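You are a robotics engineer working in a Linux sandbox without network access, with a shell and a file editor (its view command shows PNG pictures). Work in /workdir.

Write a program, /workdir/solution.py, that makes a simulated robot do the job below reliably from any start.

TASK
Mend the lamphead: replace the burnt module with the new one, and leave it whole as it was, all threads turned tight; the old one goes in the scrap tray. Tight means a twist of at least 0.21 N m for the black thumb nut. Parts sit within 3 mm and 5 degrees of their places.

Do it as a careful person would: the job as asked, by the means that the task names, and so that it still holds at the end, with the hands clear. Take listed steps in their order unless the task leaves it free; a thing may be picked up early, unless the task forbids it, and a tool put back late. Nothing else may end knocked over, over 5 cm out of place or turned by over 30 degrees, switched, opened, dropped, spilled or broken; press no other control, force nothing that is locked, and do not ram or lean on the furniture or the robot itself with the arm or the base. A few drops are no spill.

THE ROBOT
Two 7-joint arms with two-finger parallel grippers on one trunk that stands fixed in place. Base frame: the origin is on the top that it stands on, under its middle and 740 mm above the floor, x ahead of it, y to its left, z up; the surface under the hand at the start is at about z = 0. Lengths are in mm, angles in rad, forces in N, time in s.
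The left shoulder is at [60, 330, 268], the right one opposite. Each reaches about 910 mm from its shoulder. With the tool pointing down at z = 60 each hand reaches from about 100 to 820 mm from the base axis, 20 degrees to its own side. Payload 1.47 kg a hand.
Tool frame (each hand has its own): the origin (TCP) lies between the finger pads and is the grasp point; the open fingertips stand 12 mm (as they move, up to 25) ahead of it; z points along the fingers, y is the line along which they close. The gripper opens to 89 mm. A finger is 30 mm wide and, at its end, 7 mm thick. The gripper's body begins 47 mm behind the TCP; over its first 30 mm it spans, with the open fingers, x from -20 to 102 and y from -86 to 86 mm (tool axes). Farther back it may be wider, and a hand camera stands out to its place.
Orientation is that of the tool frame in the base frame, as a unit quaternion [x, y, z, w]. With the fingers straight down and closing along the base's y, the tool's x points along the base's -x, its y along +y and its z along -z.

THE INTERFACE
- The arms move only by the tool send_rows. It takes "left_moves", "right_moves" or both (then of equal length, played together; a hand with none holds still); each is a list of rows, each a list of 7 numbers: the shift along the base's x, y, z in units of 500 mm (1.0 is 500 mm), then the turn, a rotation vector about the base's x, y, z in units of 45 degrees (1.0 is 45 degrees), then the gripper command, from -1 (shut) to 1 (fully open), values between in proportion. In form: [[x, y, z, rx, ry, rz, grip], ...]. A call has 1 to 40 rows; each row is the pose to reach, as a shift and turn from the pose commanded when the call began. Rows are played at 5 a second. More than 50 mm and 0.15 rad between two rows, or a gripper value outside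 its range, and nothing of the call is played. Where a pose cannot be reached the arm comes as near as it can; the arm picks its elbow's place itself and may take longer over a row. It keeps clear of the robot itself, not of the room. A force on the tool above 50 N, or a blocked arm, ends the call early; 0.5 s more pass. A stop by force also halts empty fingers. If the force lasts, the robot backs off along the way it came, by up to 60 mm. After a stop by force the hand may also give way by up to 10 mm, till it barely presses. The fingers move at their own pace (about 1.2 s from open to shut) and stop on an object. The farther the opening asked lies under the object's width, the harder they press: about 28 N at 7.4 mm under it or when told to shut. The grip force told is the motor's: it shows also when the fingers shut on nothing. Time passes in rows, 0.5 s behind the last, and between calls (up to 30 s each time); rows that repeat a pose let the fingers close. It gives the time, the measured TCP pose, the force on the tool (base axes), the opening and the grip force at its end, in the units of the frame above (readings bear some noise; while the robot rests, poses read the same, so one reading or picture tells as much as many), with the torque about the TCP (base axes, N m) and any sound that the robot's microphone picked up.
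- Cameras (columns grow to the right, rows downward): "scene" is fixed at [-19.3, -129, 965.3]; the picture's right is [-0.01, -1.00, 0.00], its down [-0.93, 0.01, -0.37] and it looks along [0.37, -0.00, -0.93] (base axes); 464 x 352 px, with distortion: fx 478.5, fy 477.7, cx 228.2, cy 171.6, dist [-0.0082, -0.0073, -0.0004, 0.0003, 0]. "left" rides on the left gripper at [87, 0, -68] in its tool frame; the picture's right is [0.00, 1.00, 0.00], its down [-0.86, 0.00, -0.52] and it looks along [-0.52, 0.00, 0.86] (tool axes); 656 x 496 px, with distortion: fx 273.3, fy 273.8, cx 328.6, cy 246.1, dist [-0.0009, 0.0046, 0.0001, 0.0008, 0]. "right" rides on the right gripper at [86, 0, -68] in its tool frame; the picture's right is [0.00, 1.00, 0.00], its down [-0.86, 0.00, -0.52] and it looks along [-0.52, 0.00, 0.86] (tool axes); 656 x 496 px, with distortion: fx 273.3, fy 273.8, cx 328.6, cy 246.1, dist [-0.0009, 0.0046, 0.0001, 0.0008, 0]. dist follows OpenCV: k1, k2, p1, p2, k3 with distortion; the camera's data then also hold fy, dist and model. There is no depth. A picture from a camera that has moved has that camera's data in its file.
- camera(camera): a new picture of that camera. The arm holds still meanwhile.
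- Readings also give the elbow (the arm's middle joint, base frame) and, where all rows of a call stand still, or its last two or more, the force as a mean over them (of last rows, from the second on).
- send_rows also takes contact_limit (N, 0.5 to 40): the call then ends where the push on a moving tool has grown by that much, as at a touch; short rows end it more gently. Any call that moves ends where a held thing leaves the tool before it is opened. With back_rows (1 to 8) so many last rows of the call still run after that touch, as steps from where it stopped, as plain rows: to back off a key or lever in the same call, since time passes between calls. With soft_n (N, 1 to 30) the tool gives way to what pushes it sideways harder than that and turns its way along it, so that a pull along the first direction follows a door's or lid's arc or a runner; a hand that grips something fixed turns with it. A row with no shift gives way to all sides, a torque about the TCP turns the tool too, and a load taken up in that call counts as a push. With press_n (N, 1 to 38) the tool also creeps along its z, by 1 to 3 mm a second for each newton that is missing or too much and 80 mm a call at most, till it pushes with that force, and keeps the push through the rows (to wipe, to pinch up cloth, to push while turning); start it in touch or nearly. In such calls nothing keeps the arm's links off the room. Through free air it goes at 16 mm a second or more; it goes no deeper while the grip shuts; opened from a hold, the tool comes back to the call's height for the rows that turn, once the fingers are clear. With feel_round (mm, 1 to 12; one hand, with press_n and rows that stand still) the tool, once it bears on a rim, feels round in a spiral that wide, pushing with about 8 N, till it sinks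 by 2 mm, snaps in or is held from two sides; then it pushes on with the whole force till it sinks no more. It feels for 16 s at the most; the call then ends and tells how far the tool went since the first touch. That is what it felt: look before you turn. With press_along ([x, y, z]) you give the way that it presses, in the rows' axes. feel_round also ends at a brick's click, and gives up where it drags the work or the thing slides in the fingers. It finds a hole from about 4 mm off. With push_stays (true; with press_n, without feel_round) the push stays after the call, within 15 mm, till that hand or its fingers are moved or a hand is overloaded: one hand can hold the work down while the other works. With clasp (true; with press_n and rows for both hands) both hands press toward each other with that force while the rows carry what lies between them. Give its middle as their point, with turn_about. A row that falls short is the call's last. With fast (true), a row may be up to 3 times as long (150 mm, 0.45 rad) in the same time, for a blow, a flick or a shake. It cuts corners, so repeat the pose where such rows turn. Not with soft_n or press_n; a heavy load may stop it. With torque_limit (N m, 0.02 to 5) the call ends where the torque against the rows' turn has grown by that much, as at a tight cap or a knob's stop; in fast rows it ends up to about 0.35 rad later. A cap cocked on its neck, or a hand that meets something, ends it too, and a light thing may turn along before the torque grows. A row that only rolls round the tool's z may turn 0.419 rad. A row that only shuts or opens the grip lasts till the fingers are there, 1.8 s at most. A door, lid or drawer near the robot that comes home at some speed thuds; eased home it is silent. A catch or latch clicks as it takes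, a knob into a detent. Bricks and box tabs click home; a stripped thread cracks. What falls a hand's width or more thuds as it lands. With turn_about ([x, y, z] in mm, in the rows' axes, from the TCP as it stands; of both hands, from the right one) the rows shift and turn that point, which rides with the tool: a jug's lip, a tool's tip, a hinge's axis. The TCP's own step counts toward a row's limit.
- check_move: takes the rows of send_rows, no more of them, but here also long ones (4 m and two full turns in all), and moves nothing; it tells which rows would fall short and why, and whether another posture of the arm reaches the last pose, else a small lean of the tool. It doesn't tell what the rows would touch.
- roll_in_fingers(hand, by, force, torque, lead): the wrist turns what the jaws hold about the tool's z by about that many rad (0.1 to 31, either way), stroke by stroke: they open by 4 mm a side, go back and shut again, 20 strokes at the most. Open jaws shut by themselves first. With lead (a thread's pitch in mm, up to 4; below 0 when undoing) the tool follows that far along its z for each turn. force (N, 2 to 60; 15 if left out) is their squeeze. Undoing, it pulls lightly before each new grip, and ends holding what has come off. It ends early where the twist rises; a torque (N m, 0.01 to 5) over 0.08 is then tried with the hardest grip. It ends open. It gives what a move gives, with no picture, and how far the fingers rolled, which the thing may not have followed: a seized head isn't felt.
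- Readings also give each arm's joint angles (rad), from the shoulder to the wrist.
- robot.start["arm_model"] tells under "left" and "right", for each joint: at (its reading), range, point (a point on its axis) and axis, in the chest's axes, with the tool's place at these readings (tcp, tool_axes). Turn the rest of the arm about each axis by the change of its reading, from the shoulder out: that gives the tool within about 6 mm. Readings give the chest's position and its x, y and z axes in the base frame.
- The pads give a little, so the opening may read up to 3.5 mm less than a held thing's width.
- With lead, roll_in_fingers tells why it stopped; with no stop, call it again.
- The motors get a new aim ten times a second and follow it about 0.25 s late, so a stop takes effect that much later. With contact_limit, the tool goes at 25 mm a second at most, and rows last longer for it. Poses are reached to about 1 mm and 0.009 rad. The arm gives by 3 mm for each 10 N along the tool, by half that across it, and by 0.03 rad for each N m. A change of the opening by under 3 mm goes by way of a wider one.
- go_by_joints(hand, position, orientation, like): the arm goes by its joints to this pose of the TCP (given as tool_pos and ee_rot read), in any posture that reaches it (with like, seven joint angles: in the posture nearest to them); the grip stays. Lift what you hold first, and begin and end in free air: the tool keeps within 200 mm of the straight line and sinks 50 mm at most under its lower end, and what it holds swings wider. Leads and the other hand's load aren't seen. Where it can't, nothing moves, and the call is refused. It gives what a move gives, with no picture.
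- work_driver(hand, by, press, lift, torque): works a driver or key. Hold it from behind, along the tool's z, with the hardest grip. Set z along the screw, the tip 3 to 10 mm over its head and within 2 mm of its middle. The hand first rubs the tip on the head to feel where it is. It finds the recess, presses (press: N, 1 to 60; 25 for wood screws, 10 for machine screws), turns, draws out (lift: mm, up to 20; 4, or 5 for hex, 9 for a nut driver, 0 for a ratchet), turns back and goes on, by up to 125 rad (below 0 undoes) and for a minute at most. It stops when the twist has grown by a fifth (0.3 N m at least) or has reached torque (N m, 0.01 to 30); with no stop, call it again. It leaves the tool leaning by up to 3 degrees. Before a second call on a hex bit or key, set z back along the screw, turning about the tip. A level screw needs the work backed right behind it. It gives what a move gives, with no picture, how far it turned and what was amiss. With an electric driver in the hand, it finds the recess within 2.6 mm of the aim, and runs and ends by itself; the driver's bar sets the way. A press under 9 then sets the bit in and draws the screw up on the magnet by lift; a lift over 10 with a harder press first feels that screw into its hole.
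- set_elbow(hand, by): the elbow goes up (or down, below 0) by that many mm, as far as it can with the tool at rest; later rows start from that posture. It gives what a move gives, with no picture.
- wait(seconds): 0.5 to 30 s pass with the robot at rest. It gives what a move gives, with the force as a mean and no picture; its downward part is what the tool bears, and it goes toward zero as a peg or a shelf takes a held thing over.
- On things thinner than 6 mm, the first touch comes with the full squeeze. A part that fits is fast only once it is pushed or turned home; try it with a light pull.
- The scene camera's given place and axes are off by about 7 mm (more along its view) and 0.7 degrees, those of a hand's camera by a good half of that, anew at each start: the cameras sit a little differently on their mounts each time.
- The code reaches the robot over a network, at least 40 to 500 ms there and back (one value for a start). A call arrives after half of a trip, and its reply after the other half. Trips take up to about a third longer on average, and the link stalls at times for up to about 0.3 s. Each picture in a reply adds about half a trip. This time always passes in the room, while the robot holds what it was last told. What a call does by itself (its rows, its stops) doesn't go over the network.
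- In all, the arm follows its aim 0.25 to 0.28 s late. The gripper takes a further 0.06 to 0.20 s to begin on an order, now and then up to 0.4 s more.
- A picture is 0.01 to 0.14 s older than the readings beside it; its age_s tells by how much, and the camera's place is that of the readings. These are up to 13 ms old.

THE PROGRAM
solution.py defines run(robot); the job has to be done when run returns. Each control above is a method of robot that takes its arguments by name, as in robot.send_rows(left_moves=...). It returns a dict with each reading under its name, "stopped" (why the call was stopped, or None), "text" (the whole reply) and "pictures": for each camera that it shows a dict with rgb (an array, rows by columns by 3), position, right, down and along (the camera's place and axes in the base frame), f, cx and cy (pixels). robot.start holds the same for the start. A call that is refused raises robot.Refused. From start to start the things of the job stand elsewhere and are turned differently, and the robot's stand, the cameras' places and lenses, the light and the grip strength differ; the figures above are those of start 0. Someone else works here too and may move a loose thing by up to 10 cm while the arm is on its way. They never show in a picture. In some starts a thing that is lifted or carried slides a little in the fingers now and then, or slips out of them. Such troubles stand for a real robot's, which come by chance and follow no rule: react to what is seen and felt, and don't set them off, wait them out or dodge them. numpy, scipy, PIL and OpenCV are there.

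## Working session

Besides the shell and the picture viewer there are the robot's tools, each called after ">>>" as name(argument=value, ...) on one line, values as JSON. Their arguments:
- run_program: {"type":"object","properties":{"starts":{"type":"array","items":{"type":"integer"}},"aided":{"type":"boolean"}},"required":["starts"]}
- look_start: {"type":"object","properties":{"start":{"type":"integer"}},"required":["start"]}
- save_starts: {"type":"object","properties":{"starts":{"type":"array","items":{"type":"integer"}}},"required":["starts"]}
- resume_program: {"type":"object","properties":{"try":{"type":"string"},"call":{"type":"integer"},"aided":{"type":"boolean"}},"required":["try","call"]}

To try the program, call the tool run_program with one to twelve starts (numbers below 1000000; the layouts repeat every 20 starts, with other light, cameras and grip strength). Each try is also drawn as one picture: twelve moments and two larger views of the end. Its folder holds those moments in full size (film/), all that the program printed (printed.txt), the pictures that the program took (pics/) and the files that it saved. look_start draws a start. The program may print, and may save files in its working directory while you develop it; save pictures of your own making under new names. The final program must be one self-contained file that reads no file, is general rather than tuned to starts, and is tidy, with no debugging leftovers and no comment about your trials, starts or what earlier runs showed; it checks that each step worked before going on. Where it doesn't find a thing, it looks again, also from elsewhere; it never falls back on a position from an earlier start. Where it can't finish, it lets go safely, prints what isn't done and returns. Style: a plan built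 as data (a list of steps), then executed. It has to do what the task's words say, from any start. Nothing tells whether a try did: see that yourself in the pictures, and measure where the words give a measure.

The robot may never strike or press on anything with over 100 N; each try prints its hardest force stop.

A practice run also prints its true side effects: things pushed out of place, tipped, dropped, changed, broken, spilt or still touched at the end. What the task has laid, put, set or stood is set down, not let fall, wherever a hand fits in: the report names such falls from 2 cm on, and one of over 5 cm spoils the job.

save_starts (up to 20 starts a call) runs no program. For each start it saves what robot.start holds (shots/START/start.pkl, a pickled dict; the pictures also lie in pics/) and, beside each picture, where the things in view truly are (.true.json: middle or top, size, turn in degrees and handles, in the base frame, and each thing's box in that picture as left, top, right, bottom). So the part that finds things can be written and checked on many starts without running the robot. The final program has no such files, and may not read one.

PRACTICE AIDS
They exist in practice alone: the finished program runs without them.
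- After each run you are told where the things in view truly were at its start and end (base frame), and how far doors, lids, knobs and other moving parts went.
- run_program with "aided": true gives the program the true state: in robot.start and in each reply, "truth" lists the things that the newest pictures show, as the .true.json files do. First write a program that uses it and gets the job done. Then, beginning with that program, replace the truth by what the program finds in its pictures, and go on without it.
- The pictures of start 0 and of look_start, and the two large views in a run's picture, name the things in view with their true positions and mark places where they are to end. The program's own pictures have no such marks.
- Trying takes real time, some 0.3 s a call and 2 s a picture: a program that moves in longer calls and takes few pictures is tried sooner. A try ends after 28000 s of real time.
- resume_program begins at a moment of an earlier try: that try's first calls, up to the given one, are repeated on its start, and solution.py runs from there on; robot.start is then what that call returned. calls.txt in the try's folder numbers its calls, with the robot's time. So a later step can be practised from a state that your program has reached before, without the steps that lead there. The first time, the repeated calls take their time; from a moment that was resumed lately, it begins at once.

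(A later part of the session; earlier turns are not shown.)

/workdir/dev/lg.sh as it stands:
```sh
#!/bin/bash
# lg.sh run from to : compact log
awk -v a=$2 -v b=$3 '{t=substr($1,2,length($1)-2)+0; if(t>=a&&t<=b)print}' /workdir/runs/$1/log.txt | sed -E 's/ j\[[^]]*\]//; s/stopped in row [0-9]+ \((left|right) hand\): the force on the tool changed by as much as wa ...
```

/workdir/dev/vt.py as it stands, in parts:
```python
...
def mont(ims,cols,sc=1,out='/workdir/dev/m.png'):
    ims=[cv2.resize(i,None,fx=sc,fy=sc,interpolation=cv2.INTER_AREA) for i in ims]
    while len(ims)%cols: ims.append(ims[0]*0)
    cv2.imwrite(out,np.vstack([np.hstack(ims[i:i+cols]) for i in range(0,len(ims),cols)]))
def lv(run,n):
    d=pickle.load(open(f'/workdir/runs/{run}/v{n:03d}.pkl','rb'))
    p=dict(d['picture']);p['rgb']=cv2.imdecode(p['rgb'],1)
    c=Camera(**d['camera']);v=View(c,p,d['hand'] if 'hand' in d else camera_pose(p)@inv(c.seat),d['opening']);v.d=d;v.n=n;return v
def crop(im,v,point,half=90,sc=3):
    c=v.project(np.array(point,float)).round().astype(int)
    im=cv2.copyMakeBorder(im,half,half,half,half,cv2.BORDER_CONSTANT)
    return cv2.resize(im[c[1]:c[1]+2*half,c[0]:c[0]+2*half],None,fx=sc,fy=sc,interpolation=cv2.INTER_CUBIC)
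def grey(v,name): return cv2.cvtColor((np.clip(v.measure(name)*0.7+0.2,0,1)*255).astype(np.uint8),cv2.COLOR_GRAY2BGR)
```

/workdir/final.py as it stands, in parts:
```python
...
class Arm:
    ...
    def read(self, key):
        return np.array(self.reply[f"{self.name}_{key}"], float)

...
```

```bash
cd /workdir; for s in 0 1 2 4 5 6 7 8 16 19; do echo "== $s"; awk '/=====/{w=$3" "$4" "$5" "$6} /check_hold/{ if ($6+0>2.2 || $6=="inf") print $1,w,$6,$7,$8,$9} /slip at/{print $1,$2,$3,$4,$5,$6,$7}' runs/017_start$s/log.txt; done; dev/lg.sh 017_start4 745 800 190;  dev/lg.sh 017_start16 835 895 190
```

```text
== 0
[677] set the new module 2.30 hold(-2.7,0.0,-27.4 y90.0 l-0.3,0.2)
[796] put the lens plate 5.74 hold(-0.7,0.0,-28.5 y-0.0 l-0.1,0.4)
== 1
[600] take the hood off 10.68 hold(1.0,-0.1,-24.0 y-0.0 l-0.3,0.5)
[904] put the lens plate inf hold(-0.5,0.0,-23.8 y0.0 l0.0,-0.3)
[915] free the hands  5.80 hold(-1.7,-0.1,-23.7 y-0.4 l0.0,2.6)
== 2
[621] take the lens plate 8.69 hold(0.3,0.1,-24.7 y-180.0 l0.2,-0.1)
[655] take the reflector off 15.80 hold(0.4,0.1,-32.2 y180.0 l0.0,-0.1)
== 4
[626] take the hood off 5.82 hold(-0.2,-0.0,-21.3 y-0.1 l0.2,-0.0)
[760] slip at (299.4,-242.6,103.6 y-89.9 l-0.1,0.1) 0.1
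== 5
== 6
== 7
[642] take the lens plate 11.62 hold(-0.0,0.1,-26.6 y-0.1 l0.2,-0.1)
[754] set the new module 4.17 hold(-4.1,-0.0,-28.1 y90.0 l-0.1,0.0)
[788] set the new module 4.83 hold(-5.8,-0.0,-28.1 y90.0 l-0.0,-0.3)
[971] screw the first nut 4.69 hold(5.2,-0.0,-27.5 y0.3 l-0.2,-0.0)
== 8
== 16
[851] slip at (249.8,1.8,141.6 y-90.0 l0.1,-0.1) 15.5
[940] put the hood back 8.38 hold(39.8,0.3,-23.8 y-179.7 l-0.2,2.7)
[946] put the hood back 5.36 hold(35.7,0.7,-22.9 y-179.7 l-0.2,2.0)
== 19
[758] put the hood back 3.04 hold(0.9,-0.1,-25.6 y0.2 l0.1,-0.1)
[746] move (190.4,-177.6,70.0 y-145.6) -> None  @(190.1,-177.2,69.2 y-145.4 l0.1,-0.0) op54.5 F[1.1, -0.6, -0.9]
[746] look 31 (190.1,-177.2,69.2 y-145.4 l0.1,-0.0) module[191, -178, 6]y131.0t0
[746] search [view31] white (190.4,-177.6,0.0 y-55.6) 110 . -> [(189.7,-178.3,0.0 y-47.6) 0.96] 
[746] refine [view31] white (189.7,-178.3,0.0 y-47.6) . 10 False -> [(190.6,-178.4,-0.0 y-49.2) 1.00] 
[748] move (190.6,-178.4,50.0 y-139.2) -> None  @(190.7,-178,50.5 y-139.3 l-0.1,0.0) op54.5 F[-0.9, -0.3, 0.7]
[751] move (190.6,-178.4,28.0 y-139.2) -> None  @(190.4,-178.8,27.6 y-139.4 l-0.1,0.0) op54.5 F[0.4, -0.9, -0.2]
[753] set_fingers 0 -> None  @(190.4,-178.7,27.7 y-139.4 l-0.1,0.0) op31.9 F[0, 1.1, -0.9]
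[753] look 32 (190.4,-178.7,27.7 y-139.4 l-0.1,0.0) module[191, -178, 6]y131.0t0
[753] refine [view32] white (190.6,-178.4,0.0 y-139.4) . -> [(191.1,-178,0.0 y-139.4) 0.87] 
[753] check_hold . -> 0.62  hold(-1,-0,-27.7 y90.0 l-0,-0.1)
[755] move (190.4,-178.7,39.7 y-139.4 l-0.1,0.0) -> None  @(189.8,-179.1,39.8 y-139.3 l-0.1,0.0) op31.9 F[-0.2, -0.3, -0.4]
[760] move (299.9,-245.1,102.6 y-90.0 l-0.1,0.0) -> TROUBLE  @(299.4,-242.6,103.6 y-89.9 l-0.1,0.1) op0.1 F[-0.1, -0.2, -0.1]
[760] !!!!! set the new module in the new module slipped out of the fingers
[760]    slip at (299.4,-242.6,103.6 y-89.9 l-0.1,0.1) 0.1 stopped in row 14 (hand): the held thing left the tool; the commanded pose is now the measured one []
[760]    lost new module (299.4,-241.6,75.9 y0.1)
[760] ===== free the hands
[762] set_fingers 40 -> None  @(299.3,-242.5,103.6 y-90.0 l-0.1,0.1) op39.8 F[-0.5, -0.6, 0.3]
[764] move (299.3,-242.5,128.6 y-90.0 l-0.1,0.1) -> None  @(299.1,-242.8,128.8 y-89.9 l-0.1,0.1) op39.8 F[-0.9, -0.2, -0.7]
[764] ===== set the new module in
[772] move (288.3,-238.4,170.0 y-175.6) -> None  @(287.8,-238.5,170.1 y-175.8 l0.1,0.3) op88.3 F[-1, -0.7, 0.2]
[772] look 33 (287.8,-238.5,170.1 y-175.8 l0.1,0.3) module[163, -205, 16]y167.0t90
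[772] search [view33] white (299.4,-241.6,0.0 y0.1) 130 . -> [(448.7,-390.2,0.0 y8.0) 0.23] 
[772] search [view33] white (299.4,-241.6,15.0 y0.1) 130 . -> [(332.7,-302.2,15.0 y8.0) 0.41] 
[772] search [view33] white (299.4,-241.6,35.0 y0.1) 130 . -> [(148.7,-292.2,35.0 y-5.2) 0.49] 
[772] search [view33] white (299.4,-241.6,65.0 y0.1) 130 . -> [(308.7,-164.2,65.0 y8.0) 0.80] 
[772] search [view33] white (299.4,-241.6,95.0 y0.1) 130 . -> [(302.7,-392.2,95.0 y-18.4) 0.64] 
[779] move (300.1,-140.7,195.0 y110.1) -> None  @(300.4,-140.7,194.7 y110.2 l0.1,-0.1) op88.3 F[-0.7, 0, -0.3]
[779] look 34 (300.4,-140.7,194.7 y110.2 l0.1,-0.1) module[163, -205, 16]y167.0t90
[792] move (325.2,-183.1,195.0 y-48.9) -> None  @(325.9,-183.5,194.8 y-49.2) op88.3 F[-0.7, 0.1, 0.4]
[792] look 35 (325.9,-183.5,194.8 y-49.2) module[163, -205, 16]y167.0t90 lens plate[440, -140, 7]y-120.0t0
[792] search [view34 view35] white (308.7,-164.2,0.0 y8.0) 60 . -> [(390.1,-202.8,0.0 y-23.7) 0.23] 
[792] search [view34 view35] white (308.7,-164.2,15.0 y8.0) 60 . -> [(272.1,-94.8,15.0 y2.7) 0.39] 
[792] search [view34 view35] white (308.7,-164.2,35.0 y8.0) 60 . -> [(396.1,-210.8,35.0 y42.5) 0.33] 
[792] search [view34 view35] white (308.7,-164.2,65.0 y8.0) 60 . -> [(298.1,-154.8,65.0 y2.7) 0.44] 
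[792] search [view34 view35] white (308.7,-164.2,95.0 y8.0) 60 . -> [(300.1,-170.8,95.0 y2.7) 0.37] 
[792] refine [view34 view35] white (272.1,-94.8,15.0 y2.7) . 20 -> [(271,-91.6,-3.1 y0.1) 0.57] 
[792] refine [view34 view35] white (271,-91.6,-3.1 y0.1) . 10 -> [(271,-91.6,-3.2 y0.1) 0.57] 
[800] move (252.6,-108.6,170.0 y-137.2) -> None  @(252.4,-108.2,169.9 y-136.9 l0,-0.3) op88.3 F[1, -0.7, 0.2]
[800] look 36 (252.4,-108.2,169.9 y-136.9 l0,-0.3) module[163, -205, 16]y167.0t90 lamp hood[180, -41, 6]y-120.0t0 nut[300, 1, 9]y-75.0t0
[800] search [view36] white (271,-91.6,0.0 y0.1) 130 . -> [(298.4,-0.2,0.0 y-44.9) 0.25] 
[800] search [view36] white (271,-91.6,15.0 y0.1) 130 . -> [(326.4,-88.2,15.0 y8.1) 0.49] 
[800] search [view36] white (271,-91.6,35.0 y0.1) 130 . -> [(122.4,-244.2,35.0 y8.1) 0.54] 
[800] search [view36] white (271,-91.6,65.0 y0.1) 130 . -> [(304.4,-184.2,65.0 y8.1) 0.65] 
[800] search [view36] white (271,-91.6,95.0 y0.1) 130 . -> [(298.4,-164.2,95.0 y-5.2) 0.58] 
[835] move (421.6,-123.4,64.5 y-89.8) -> None  @(423.3,-122.3,64.7 y-90.0) op78.2 F[0.5, 0.6, -0.9]
[835] look 41 (423.3,-122.3,64.7 y-90.0) lamp hood[422, -124, 6]y-90.0t0 nut[340, -179, 9]y103.0t0
[835] search [view41] purple (421.6,-123.4,0.0 y-89.8) 110 . -> [(421.6,-125.4,0.0 y-89.7) 0.96] 
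[835] refine [view41] purple (421.6,-125.4,0.0 y-89.7) . 10 False -> [(421.4,-123.2,0.0 y-89.8) 1.00] 
[837] move (421.4,-123.2,44.5 y-89.8) -> None  @(421.7,-124.2,45.7 y-89.5) op78.2 F[-1.5, 0.1, 0.2]
[838] move (421.5,-123.4,44.7 y-89.7) -> None  @(420.3,-123.8,44.5 y-89.5) op78.2 F[-0.3, -0.3, 0.5]
[839] move (421.2,-123.3,44.5 y-89.7) -> None  @(421.9,-123.1,44.6 y-90.0 l-0.2,0.0) op78.2 F[0.6, 0.8, -0.3]
[842] move (421.4,-123.2,22.5 y-89.8) -> None  @(421,-122.3,21.5 y-90.0 l-0.2,0.0) op78.2 F[1.1, 0.2, -0.3]
[843] set_fingers 0 -> None  @(421.1,-122.1,22.0 y-90.0) op56.0 F[-0.4, 0, 2]
[843] look 42 (421.1,-122.1,22.0 y-90.0) lamp hood[421, -124, 6]y-90.0t0 nut[340, -179, 9]y103.0t0
[843] refine [view42] purple (421.1,-123.2,-0.0 y-90.0) . -> [(420.9,-123.1,0.0 y-89.9 l0,-0.1) 1.00] 
[843] check_hold . -> 0.52  hold(1,-0.2,-22.0 y0.1 l0,-0.1)
[845] move (421.1,-122.1,34.0 y-90.0) -> None  @(420.9,-122.5,34.5 y-90.0) op56.0 F[0.1, 0.2, -0.5]
[851] move (250,1,142.0 y-90.3 l-0,0.1) -> TROUBLE  @(249.8,1.8,141.6 y-90.0 l0.1,-0.1) op15.5 F[-0.4, -0.5, 0.7]
[851] !!!!! put the hood back the hood slipped out of the fingers
[851]    slip at (249.8,1.8,141.6 y-90.0 l0.1,-0.1) 15.5 stopped in row 21 (hand): the held thing left the tool; the commanded pose is now the measured one []
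[851]    lost hood (249.6,0.7,119.6 y-89.9 l0.1,-0.2)
[851] ===== free the hands
[852] move (249.8,1.8,166.6 y-90.0 l0.1,-0.1) -> stopped in row 1 (right hand): the held thing left the tool; the commanded pose is now the measured one  @(249.7,1.8,141.4 y-90.0 l0.1,-0.1) 
[854] move (249.7,1.8,166.6 y-90.0 l0.1,-0.1) -> None  @(250.4,2.5,166.2 y-90.0 l0.1,-0.1) op0.0 F[-0.4, -0.4, 0.6]
[854] ===== put the hood back
[860] move (224.7,-1,170.0 y-176.0) -> None  @(224.3,-2.8,170.9 y-176.0 l0,0.1) op88.8 F[-0.5, -0.5, -0.1]
[860] look 43 (224.3,-2.8,170.9 y-176.0 l0,0.1) lamp hood[367, 5, 6]y-76.0t180
[860] search [view43] purple (249.6,0.7,0.0 y-89.9) 130 . -> [(365.6,6.7,0.0 y-77.6) 0.24] 
[860] search [view43] purple (249.6,0.7,15.0 y-89.9) 130 . -> [(365.6,0.7,15.0 y-77.6) 0.22] 
[860] search [view43] purple (249.6,0.7,35.0 y-89.9) 130 . -> [(363.6,-7.3,35.0 y-77.6) 0.19] 
[860] search [view43] purple (249.6,0.7,65.0 y-89.9) 130 . -> [(249.6,0.7,65.0 y-89.8) 0.16] 
[860] search [view43] purple (249.6,0.7,95.0 y-89.9) 130 . -> [(105.6,212.7,95.0 y-179.9) 0.13] 
[870] move (274.6,0.1,220.0 y-1.5) -> None  @(275.4,0.5,220.1 y-1.5 l0.2,-0.1) op88.8 F[-0.1, 0, 0.2]
[870] look 44 (275.4,0.5,220.1 y-1.5 l0.2,-0.1) lamp hood[367, 5, 6]y-76.0t180
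[870] search [view44] purple (249.6,0.7,0.0 y-89.9) 180 . -> [(367.6,6.7,0.0 y-77.6) 0.97] 
[870] search [view44] purple (249.6,0.7,15.0 y-89.9) 180 . -> [(359.6,4.7,15.0 y-77.6) 0.90] 
[870] search [view44] purple (249.6,0.7,35.0 y-89.9) 180 . -> [(345.6,6.7,35.0 y-77.6) 0.68] 
[870] search [view44] purple (249.6,0.7,65.0 y-89.9) 180 . -> [(323.6,24.7,65.0 y-77.6) 0.29] 
[870] search [view44] purple (249.6,0.7,95.0 y-89.9) 180 . -> [(387.6,-1.3,95.0 y-155.3) 0.24] 
[882] move (349,-9.9,160.0 y-138.1) -> None  @(347.3,-8.9,159.8 y-138.2 l-0.3,0.1) op88.8 F[-0.4, 0.1, -0.6]
[882] look 45 (347.3,-8.9,159.8 y-138.2 l-0.3,0.1) lamp hood[367, 5, 6]y-76.0t180 nut[420, 38, 9]y-72.0t0
[886] move (349.8,24.3,160.0 y135.3) -> None  @(350.8,23.3,159.1 y135.3 l0,-0.1) op88.8 F[0.3, 0.3, 1]
[886] look 46 (350.8,23.3,159.1 y135.3 l0,-0.1) lamp hood[367, 5, 6]y-76.0t180 nut[420, 38, 9]y-72.0t0
[886] search [view45 view46] purple (367.6,6.7,0.0 y-77.6) 60 . -> [(365.6,4.7,0.0 y-77.5) 0.96] 
[886] search [view45 view46] purple (367.6,6.7,15.0 y-77.6) 60 . -> [(369.6,4.7,15.0 y-77.5) 0.84] 
[886] search [view45 view46] purple (367.6,6.7,35.0 y-77.6) 60 . -> [(373.6,4.7,35.0 y-77.5) 0.54] 
[886] search [view45 view46] purple (367.6,6.7,65.0 y-77.6) 60 . -> [(313.6,-57.3,65.0 y8.4) 0.22] 
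[886] search [view45 view46] purple (367.6,6.7,95.0 y-77.6) 60 . -> [(299.6,32.7,95.0 y-167.6) 0.18] 
[886] refine [view45 view46] purple (365.6,4.7,0.0 y-77.5) . 20 -> [(367,5.2,1.0 y-76.4 l0.4,-0.1) 1.00] 
[886] refine [view45 view46] purple (367,5.2,1.0 y-76.4 l0.4,-0.1) . 10 -> [(367,5.2,1.0 y-76.4 l0.4,-0.1) 1.00] 
[886] refine [view45 view46] purple (367,5.2,0.0 y-76.4) . 10 False -> [(366.8,5.1,0.0 y-76.4) 1.00] 
```

```bash
cd /workdir; dev/lg.sh 017_start2 680 700 170; echo; dev/lg.sh 017_start1 690 735 170; cat > /tmp/v.py <<'E'
exec(open('/workdir/dev/vt.py').read())
import re
def c(run,n,p,half=70,name=None):
    v=lv(run,n);im=v.rgb.astype(np.uint8)[:,:,::-1].copy() if not name else grey(v,name)
    return cv2.resize(crop(im,v,p,half,2),(380,380))
n=int(re.findall(r'\[69[67]\] look \w+ (\d+)',open('/workdir/runs/017_start2/log.txt').read())[-1])
ims=[c('017_start4',33,(163,-205,16),40),c('017_start4',36,(163,-205,16),40),c('017_start2',n,(368,33,10),150),c('017_start2',n,(368,33,10),150,'dark'),
c('017_start16',45,(367,5,6),140),c('017_start16',46,(367,5,6),140),c('017_start16',41,(422,-124,6),200),c('016_start4',41,(349,-372,6),140)]
mont(ims,4)
E
python3 /tmp/v.py
```

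```text
[681] move (249.9,56,73.0 y90.0) -> None  @(249.6,55,72.8 y90.0 l-0.2,-0.2) op47.7 F[0.4, -0.3, -0.6]
[683] set_fingers 0 -> None  @(250.2,54.6,74.1 y89.8 l-0.2,-0.2) op32.2 F[-0.2, -0.2, 3.6]
[684] move (250.2,54.6,96.1 y89.8 l-0.2,-0.2) -> None  @(249.3,55.9,95.1 y90.0 l-0.2,-0.2) op32.2 F[0.5, -1, 0.3]
[688] move (368.6,31.7,108.1 y118.1 l-0.2,-0.2) -> None  @(369.7,31.2,107.6 y117.7 l-0.1,-0.2) op32.2 F[0.9, -0.4, -0.2]
[688] look 29 (369.7,31.2,107.6 y117.7 l-0.1,-0.2) burnt module[369, 32, 84]y-62.0t0 scrap tray[366, 32, 15]y-112.0t0
[688] search [view29] red (368,33,0.0 y-106.9) 110 . -> [(366,35,0.0 y-114.0) 0.69] 
[694] move (368.6,31.7,22.3 y118.1 l-0.2,-0.2) -> TOUCH  @(368.2,31.3,33.0 y118.2 l-0,-0.2) op32.2 F[0.5, -0.2, 1]
[696] set_fingers 46 -> None  @(368.9,31.9,33.0 y118.2 l-0,-0.2) op46.7 F[-0.3, 0, 0.9]
[697] move (368.9,31.9,85.0 y118.2 l-0,-0.2) -> None  @(368.8,32.9,83.6 y118.2 l-0,-0.2) op46.7 F[-0.5, -0.4, 0]
[697] look 30 (368.8,32.9,83.6 y118.2 l-0,-0.2) burnt module[368, 33, 10]y-62.0t0 scrap tray[366, 32, 15]y-112.0t0
[697] search [view30] dark (367.6,32.5,4.0 y-61.8) 70 -> [(272.9,23.9,4.0 y-106.8) 0.69] 
[697] lies_in_tray . burnt module view30 -> False 
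[697] !!!!! put the burnt module in the scrap tray the burnt module is not to be seen in the tray
[697] ===== free the hands
[699] move (368.8,32.9,108.6 y118.2 l-0,-0.2) -> None  @(368.5,32.4,109.5 y118.2 l-0,-0.2) op46.7 F[-0.6, -0.5, 0.4]
[699] ===== put the burnt module in the scrap tray

[690] move (199.9,-94,93.0 y-90.1) -> None  @(201,-92.9,93.2 y-90.2 l0,-0.2) op48.5 F[0.1, 0.6, -0.5]
[691] move (199.9,-94,93.0 y-90.1) -> None  @(200.1,-93.5,94.1 y-90.2 l-0.1,-0.1) op48.5 F[-0.5, 0.3, 0.9]
[692] move (200,-93.9,93.2 y-90.1) -> None  @(199.5,-94.2,92.9 y-90.2 l0,-0.2) op48.5 F[0.2, -0.1, -0.1]
[694] move (199.9,-94,73.0 y-90.1) -> None  @(199.9,-94.9,72.8 y-90.2 l-0,0.5) op48.5 F[0.2, 0.9, 0.1]
[696] set_fingers 0 -> None  @(200,-94.6,73.9 y-90.2 l-0,0.5) op31.9 F[-0.2, -1, 3]
[697] move (200,-94.6,95.9 y-90.2 l-0,0.5) -> None  @(200.1,-94.8,95.5 y-90.2 l0.2,0.5) op31.9 F[-0.1, 0.4, -0.7]
[703] move (320,221.4,107.9 y-87.4 l0,0.5) -> None  @(318.2,222.5,106.4 y-87.2 l-0.1,0.4) op31.9 F[-0.6, 0.7, -1.3]
[703] look 30 (318.2,222.5,106.4 y-87.2 l-0.1,0.4) nut[220, 140, 9]y-104.0t0 burnt module[318, 223, 84]y-87.0t0 scrap tray[320, 220, 15]y-90.0t0
[703] search [view30] red (320,222,0.0 y-87.4) 110 . -> [(328,236,0.0 y-177.4) 0.75] 
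[705] move (328,235.4,107.9 y-87.4 l0,0.5) -> None  @(326.9,234.9,108.5 y-87.2 l-0.1,0.4) op31.9 F[0.6, 0.1, -0.5]
[705] look 31 (326.9,234.9,108.5 y-87.2 l-0.1,0.4) burnt module[327, 236, 85]y-87.0t0 scrap tray[320, 220, 15]y-90.0t0
[705] search [view31] red (328,236,0.0 y-177.4) 110 . -> [(322,242,0.0 y-169.8) 0.69] 
[708] move (321.6,241.5,107.9 y-124.8 l0,0.5) -> None  @(324.7,242.8,108.7 y-125.0 l0.1,0.5) op31.9 F[0.4, 0.4, -1.4]
[708] look 32 (324.7,242.8,108.7 y-125.0 l0.1,0.5) burnt module[325, 243, 86]y-125.0t0 scrap tray[320, 220, 15]y-90.0t0
[708] search [view32] red (322,242,0.0 y-169.8) 110 . -> [(312,238,0.0 y173.3) 0.57] 
[711] move (311.9,237.4,107.9 y-96.7 l0,0.5) -> None  @(311.2,236.4,108.7 y-96.6 l0,0.7) op31.9 F[0, -0.5, -1.5]
[711] look 33 (311.2,236.4,108.7 y-96.6 l0,0.7) burnt module[311, 237, 86]y-97.0t0 scrap tray[320, 220, 15]y-90.0t0
[711] search [view33] red (312,238,0.0 y173.3) 110 . -> [(326,242,0.0 y161.3) 0.68] 
[716] move (300,139.4,64.9 y-90.0 l0,0.5) -> None  @(301.5,138.4,63.5 y-90.2 l-0.1,0.4) op31.9 F[-0.1, 0, -0.9]
[717] move (300,139.4,18.3 y-90.0 l0,0.5) -> TOUCH  @(300.8,140.3,59.0 y-90.2 l-0,0.3) op31.9 F[-0.7, -0.4, 1.1]
[717] !!!!! put the burnt module in the scrap tray the burnt module met something on the way down
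[717] ===== free the hands
[719] move (300.8,140.3,84.0 y-90.2 l-0,0.3) -> None  @(300,139.7,84.3 y-90.2 l-0.1,0.4) op31.9 F[-0.8, 0.5, -0.8]
[724] move (120,119.4,64.9 y-90.0 l0,0.5) -> None  @(119.1,118.3,65.8 y-89.7 l-0.1,0.2) op31.9 F[-0.1, -0.2, -1.1]
[727] move (120,119.4,18.3 y-90.0 l0,0.5) -> TOUCH  @(119.8,120.5,29.0 y-90.2 l0.1,0.6) op31.9 F[-0.4, -0.2, -0.3]
[729] set_fingers 46 -> None  @(119.8,120.5,29.0 y-90.2 l0.1,0.6) op46.2 F[0, -0.7, 0.1]
[730] move (119.8,120.5,81.0 y-90.2 l0.1,0.6) -> None  @(119.9,120.3,80.4 y-90.2 l0.1,0.6) op46.2 F[0.6, 0.8, 0.1]
[730] look 34 (119.9,120.3,80.4 y-90.2 l0.1,0.6) nut[220, 140, 9]y-104.0t0 burnt module[120, 121, 6]y-90.0t0
[730] search [view34] dark (119.8,121.1,0.0 y-90.2) 60 . -> [(121.2,122.5,0.0 y-95.5) 0.76] 
[730] refine [view34] dark (121.2,122.5,0.0 y-95.5) . 10 False -> [(119.6,121.5,-0.0 y-90.4) 0.67] 
[730] ===== put the burnt module in the scrap tray
[732] move (119.6,121.5,70.0 y-90.4) -> None  @(121.4,121.9,69.8 y-90.2 l-0.2,0.2) op54.4 F[0.3, 0.3, 1.1]
[732] look 35 (121.4,121.9,69.8 y-90.2 l-0.2,0.2) nut[220, 140, 9]y-104.0t0 burnt module[120, 121, 6]y-90.0t0
[732] search [view35] dark (119.6,121.5,0.0 y-90.4) 110 . -> [(120.9,122.8,0.0 y-95.7) 0.77] 
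[732] refine [view35] dark (120.9,122.8,0.0 y-95.7) . 10 False -> [(119.6,121.3,-0.0 y-90.2) 0.65] 
[734] move (119.6,121.3,50.0 y-90.2) -> None  @(118.6,121.9,49.8 y-90.2 l0.2,-0.2) op54.4 F[0, -0.4, 0.3]
[734] move (119.4,121.4,50.0 y-90.2) -> None  @(119.5,121.1,50.4 y-90.2 l0.2,-0.2) op54.4 F[0.7, 0, 0.6]
```

View /workdir/dev/m.png

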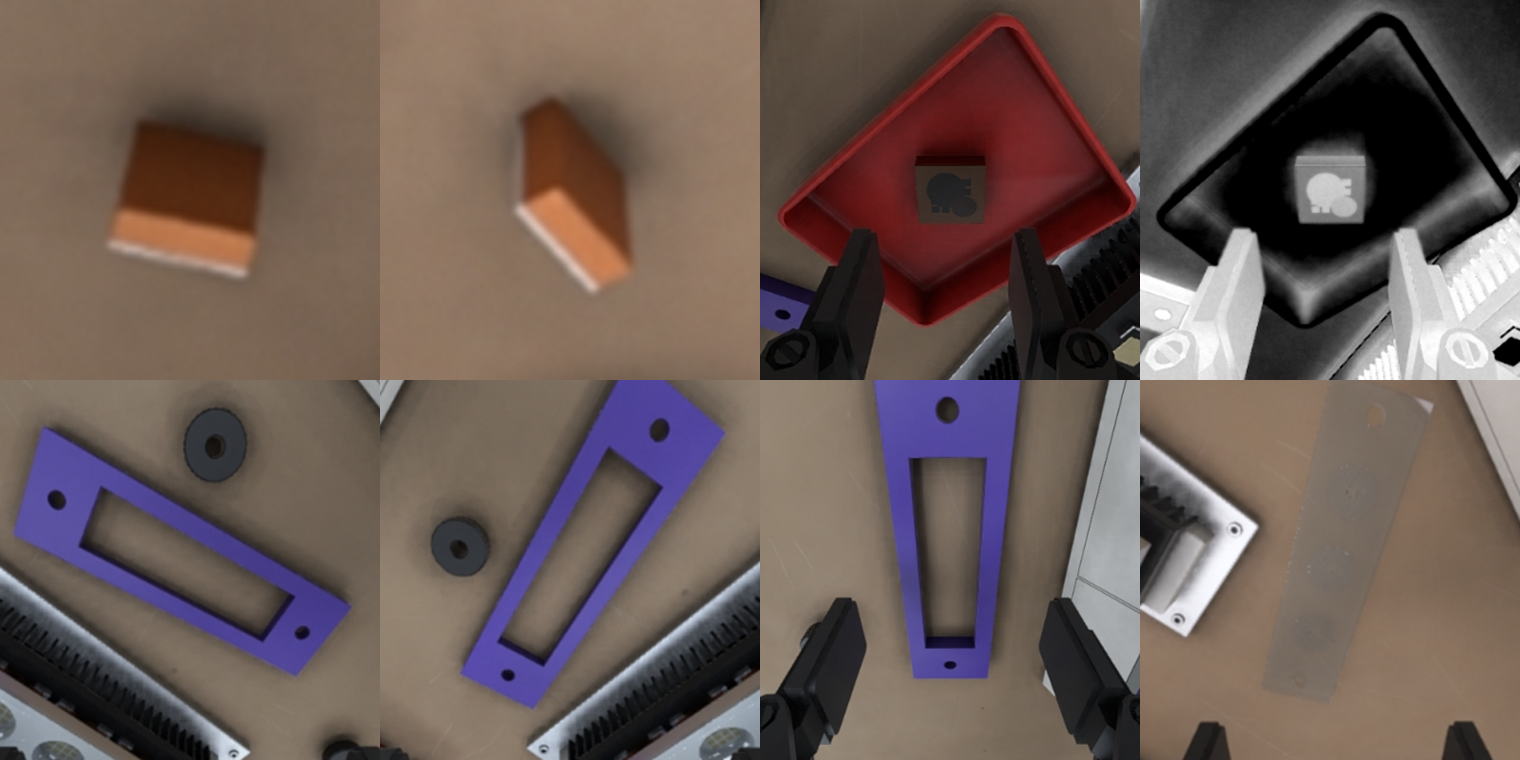

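```bash
cd /workdir; grep -v "look\|search" runs/017_start6/log.txt | awk '{t=substr($1,2,length($1)-2)+0; if(t>=1085&&t<=1214 || t>2060)print}' | sed -E 's/ j\[[^]]*\]//; s/stopped in row [0-9]+ \((left|right) hand\): the force on the tool changed.*/TOUCH/' | cut -c1-210; grep -h -A1 -B1 "TROUBLE\|blocked" runs/017_start[17]/log.txt | grep -v "=====\|!!!!!\|^--" | cut -c1-330
```

```text
[1111] roll right 31.00 0.30 -> [18.85 ]  @(249.8,-280.1,120.4 y13.7 l0.1,0.6) op44.1 F[0.2, 0.5, -0.6]
[1173] roll right 31.00 0.30 -> [15.71 ]  @(250.4,-279.8,117.5 y13.0 l0.1,0.5) op44.1 F[0.1, 0.4, 0.8]
[1208] roll right 15.71 0.30 -> [3.42 the twist at the wrist rose to the torque asked for]  @(250.1,-280.1,116.5 y-135.7 l-0.5,-0.9) op44.1 F[-0.9, -0.1, -0.1] STOP the twist at the wrist rose to the torque ask
[1210] move right (250.1,-280.1,141.5 y-135.7 l-0.5,-0.9) -> None  @(250.5,-279.6,141.3 y-135.7 l-0.4,-1.0) op44.1 F[-0.2, -0.4, 0.4]
[1212] move right (250.5,-279.6,154.9 y-165.2 l0.0,0.0) -> None  @(249.8,-280.5,155.6 y-165.2 l0.0,0.1) op44.1 F[-1.0, 0.2, 0.7]
[1213] raise_elbow right -> None  @(249.9,-280.4,155.7 y-165.2 l-0.1,0.1) op44.1 F[-0.9, -1.1, 0.3]
[1213] refine [view51] dark (249.8,-280.0,91.0 y-90.1 l0.0,0.0) . -> [(249.8,-280.1,87.9 y-90.1 l-0.0,0.0) 0.56] 
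[1213] !!!!! screw the second nut on the second nut has stopped short of the hood
[1213] ===== free the hands
[1213] ===== screw the second nut on
[2064] roll right 1.50 0.30 -> [0.02 the twist at the wrist rose to the torque asked for]  @(250.6,-279.9,116.6 y-167.8 l-0.1,-0.2) op44.0 F[0.1, 0.4, -0.6] STOP the twist at the wrist rose to the torque asked 
[2066] move right (250.6,-279.9,141.6 y-167.8 l-0.1,-0.2) -> None  @(250.4,-280.1,141.2 y-167.8 l-0.1,-0.2) op44.0 F[0.5, -0.4, -0.7]
[2068] move right (250.4,-280.1,145.5 y-165.3 l0.0,0.0) -> None  @(251.0,-280.5,147.0 y-165.4 l-0.1,-0.2) op44.0 F[0.7, -0.6, -0.8]
[2069] raise_elbow right -> None  @(250.9,-280.5,146.9 y-165.4 l-0.1,-0.2) op44.0 F[0.1, 0.4, -0.8]
[2072] move right (262.2,-191.6,190.0 y-145.6 l0.0,0.0) -> None  @(261.7,-191.4,190.7 y-145.2 l0.2,0.2) op89.1 F[-0.3, -0.2, -0.6]
[2078] move right (267.2,-158.0,190.0 y128.8 l0.0,0.0) -> None  @(268.0,-157.6,188.4 y128.7 l0.0,0.3) op89.1 F[-0.5, 0.5, 0.0]
[2078] refine [view62 view63] purple (249.9,-200.0,79.0 y-90.1 l0.0,0.0) . -> [(250.1,-199.4,79.9 y-91.0 l2.0,0.8) 0.69] 
[2078] ===== free the hands
[2080] move right (265.4,-159.6,190.0 y134.2 l0.0,0.0) -> None  @(264.7,-159.2,189.6 y134.2 l0.0,-0.1) op89.1 F[0.3, 1.3, 0.1]
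[2090] move right (299.5,-196.1,190.0 y-48.2 l0.0,0.0) -> None  @(299.8,-196.9,190.6 y-48.4 l-0.2,-0.1) op89.1 F[0.5, 0.3, -0.2]
[2090] refine [view64 view65] purple (249.9,-200.0,79.0 y-90.1 l0.0,0.0) . -> [(250.8,-199.5,79.1 y-90.1 l-0.7,0.3) 0.84] 
[2090] ===== move the hands clear
[2103] move right (330.0,-600.0,380.0 y90.0 l0.0,0.0) -> None  @(329.9,-599.7,379.6 y90.2 l0.1,-0.2) op89.1 F[-0.1, -1.0, -0.2]
[906] move right (120.9,-579.7,35.8 y120.1 l-0.0,0.3) -> None  @(119.5,-579.3,36.2 y120.1 l0.1,0.3) op51.6 F[-0.7, -0.8, -0.7] j[-0.1, -1.6, -1.5, 2.9, -1.5, 1.6, 0.6]
[909] move right (200.0,-49.4,143.8 y89.9 l-0.0,0.3) -> TROUBLE  @(197.4,-425.5,58.4 y104.1 l-0.3,-0.1) op50.6 F[0.8, -1.0, -1.4] j[0.2, -2.0, -1.4, 3.2, -1.4, 2.0, 1.5] ach, approached as far as the arm can: row 10 (row 10: joint 2, 4 at its end (1 is at the shoulder); short by 5.0 mm and 0.0 rad)|right joints allow a turn abou
[959] move right (220.7,-560.6,64.5 y119.8 l0.0,0.0) -> stopped in row 14 (right hand): the arm was blocked (arm near the robot's body); the commanded pose is now the measured one  @(211.8,-289.6,89.4 y95.3 l-0.5,-1.1) op78.3 F[0.6, -0.3, 0.2] j[1.0, -1.8, -1.1, 3.2, -1.1, 1.8, 2.5] STOP stopped in row 14 (right hand): the arm w
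[685] move right (199.9,-94.9,150.0 y-90.0 l0.0,0.0) -> TROUBLE  @(209.4,-344.1,110.4 y-97.4 l0.0,0.0) op69.9 F[0.4, 0.3, 0.2] j[0.5, -1.6, -0.8, 3.2, -0.8, 1.6, -0.9] ut of reach, approached as far as the arm can: row 11 (row 11: the arm would meet the robot's body; short by 7.0 mm and 0.017 rad)|right joints allow a turn about
[685] nest_brightness . -> TROUBLE  
```

```bash
cd /workdir; for s in 0 5 6 8 19; do awk '/=====/{w=$4" "$5} /move/&&/stopped in row/{ if (w ~ /the (hood|lens|reflector)/ && match($0,/@\([^ ]*/)) {split(substr($0,RSTART+2,RLENGTH-2),a,","); if (a[3]<40) printf "%s:%s ", w, a[3]} }' runs/017_start$s/log.txt; echo; done; grep -h "set_fingers .* 0 ->" runs/017_start{0,5,6,8,19}/log.txt | sed -E 's/.*@\([^,]*,[^,]*,([^ ]*) .*op([^ ]*) F\[[^,]*, [^,]*, ([^]]*)\].*/\2 z\1 F\3/' | sort -n | awk '{printf "%s | ", $0} END {print ""}'
cat > /tmp/v.py <<'E'
exec(open('/workdir/dev/vt.py').read())
import re,glob
def c(run,n,p,half=70,name=None):
    v=lv(run,n);im=v.rgb.astype(np.uint8)[:,:,::-1].copy() if not name else grey(v,name)
    return cv2.resize(crop(im,v,p,half,2),(380,380))
ims=[c('017_start1',34,(120,121,6),80),c('017_start1',30,(318,223,84),100),c('017_start4',33,(300,-244,45),70),c('017_start4',35,(300,-244,45),90)]
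mont(ims,4)
E
python3 /tmp/v.py
```

```text
the hood:22.2 the lens:22.8 the reflector:23.8 
the hood:22.3 the lens:23.2 the reflector:24.1 
the hood:22.3 the lens:23.1 the reflector:24.3 
the hood:22.3 the lens:23.0 the reflector:24.0 
the hood:22.0 the lens:23.2 the reflector:23.7 
28.7 z27.7 F-0.7 | 28.8 z26.9 F0.3 | 28.8 z27.1 F0.6 | 28.8 z28.2 F0.6 | 28.8 z28.4 F0.0 | 28.9 z26.9 F0.1 | 28.9 z27.4 F0.9 | 29.0 z27.4 F-0.2 | 29.2 z27.2 F0.2 | 29.2 z27.8 F1.5 | 29.7 z27.5 F0.0 | 30.2 z28.1 F-0.4 | 31.8 z26.7 F0.4 | 31.8 z74.0 F6.5 | 31.8 z74.1 F4.7 | 31.9 z28.0 F1.2 | 31.9 z74.2 F3.8 | 32.1 z27.4 F0.6 | 32.1 z27.9 F0.1 | 32.1 z27.9 F0.3 | 32.1 z73.9 F1.4 | 32.1 z74.1 F4.5 | 32.4 z28.0 F-0.9 | 43.6 z74.4 F0.0 | 43.7 z24.6 F0.3 | 43.8 z24.0 F-0.7 | 43.8 z73.3 F-0.5 | 43.9 z23.9 F-0.3 | 43.9 z75.1 F-0.4 | 43.9 z76.1 F-0.3 | 44.1 z24.8 F-1.2 | 44.1 z75.2 F-0.3 | 44.3 z23.8 F3.0 | 49.7 z86.6 F0.6 | 49.9 z23.2 F-0.5 | 50.0 z23.1 F2.4 | 50.0 z23.3 F3.1 | 50.0 z23.8 F0.2 | 50.0 z86.5 F-0.1 | 50.1 z86.3 F0.2 | 50.2 z23.8 F2.7 | 50.2 z86.2 F5.4 | 50.3 z87.2 F-0.9 | 55.7 z22.4 F2.9 | 55.8 z22.2 F0.7 | 55.9 z22.1 F0.4 | 55.9 z95.1 F0.4 | 56.0 z93.9 F1.2 | 56.0 z94.3 F-0.2 | 56.0 z95.2 F1.5 | 56.1 z95.6 F0.1 | 56.2 z23.1 F1.2 | 56.5 z22.8 F-0.1 | 
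```

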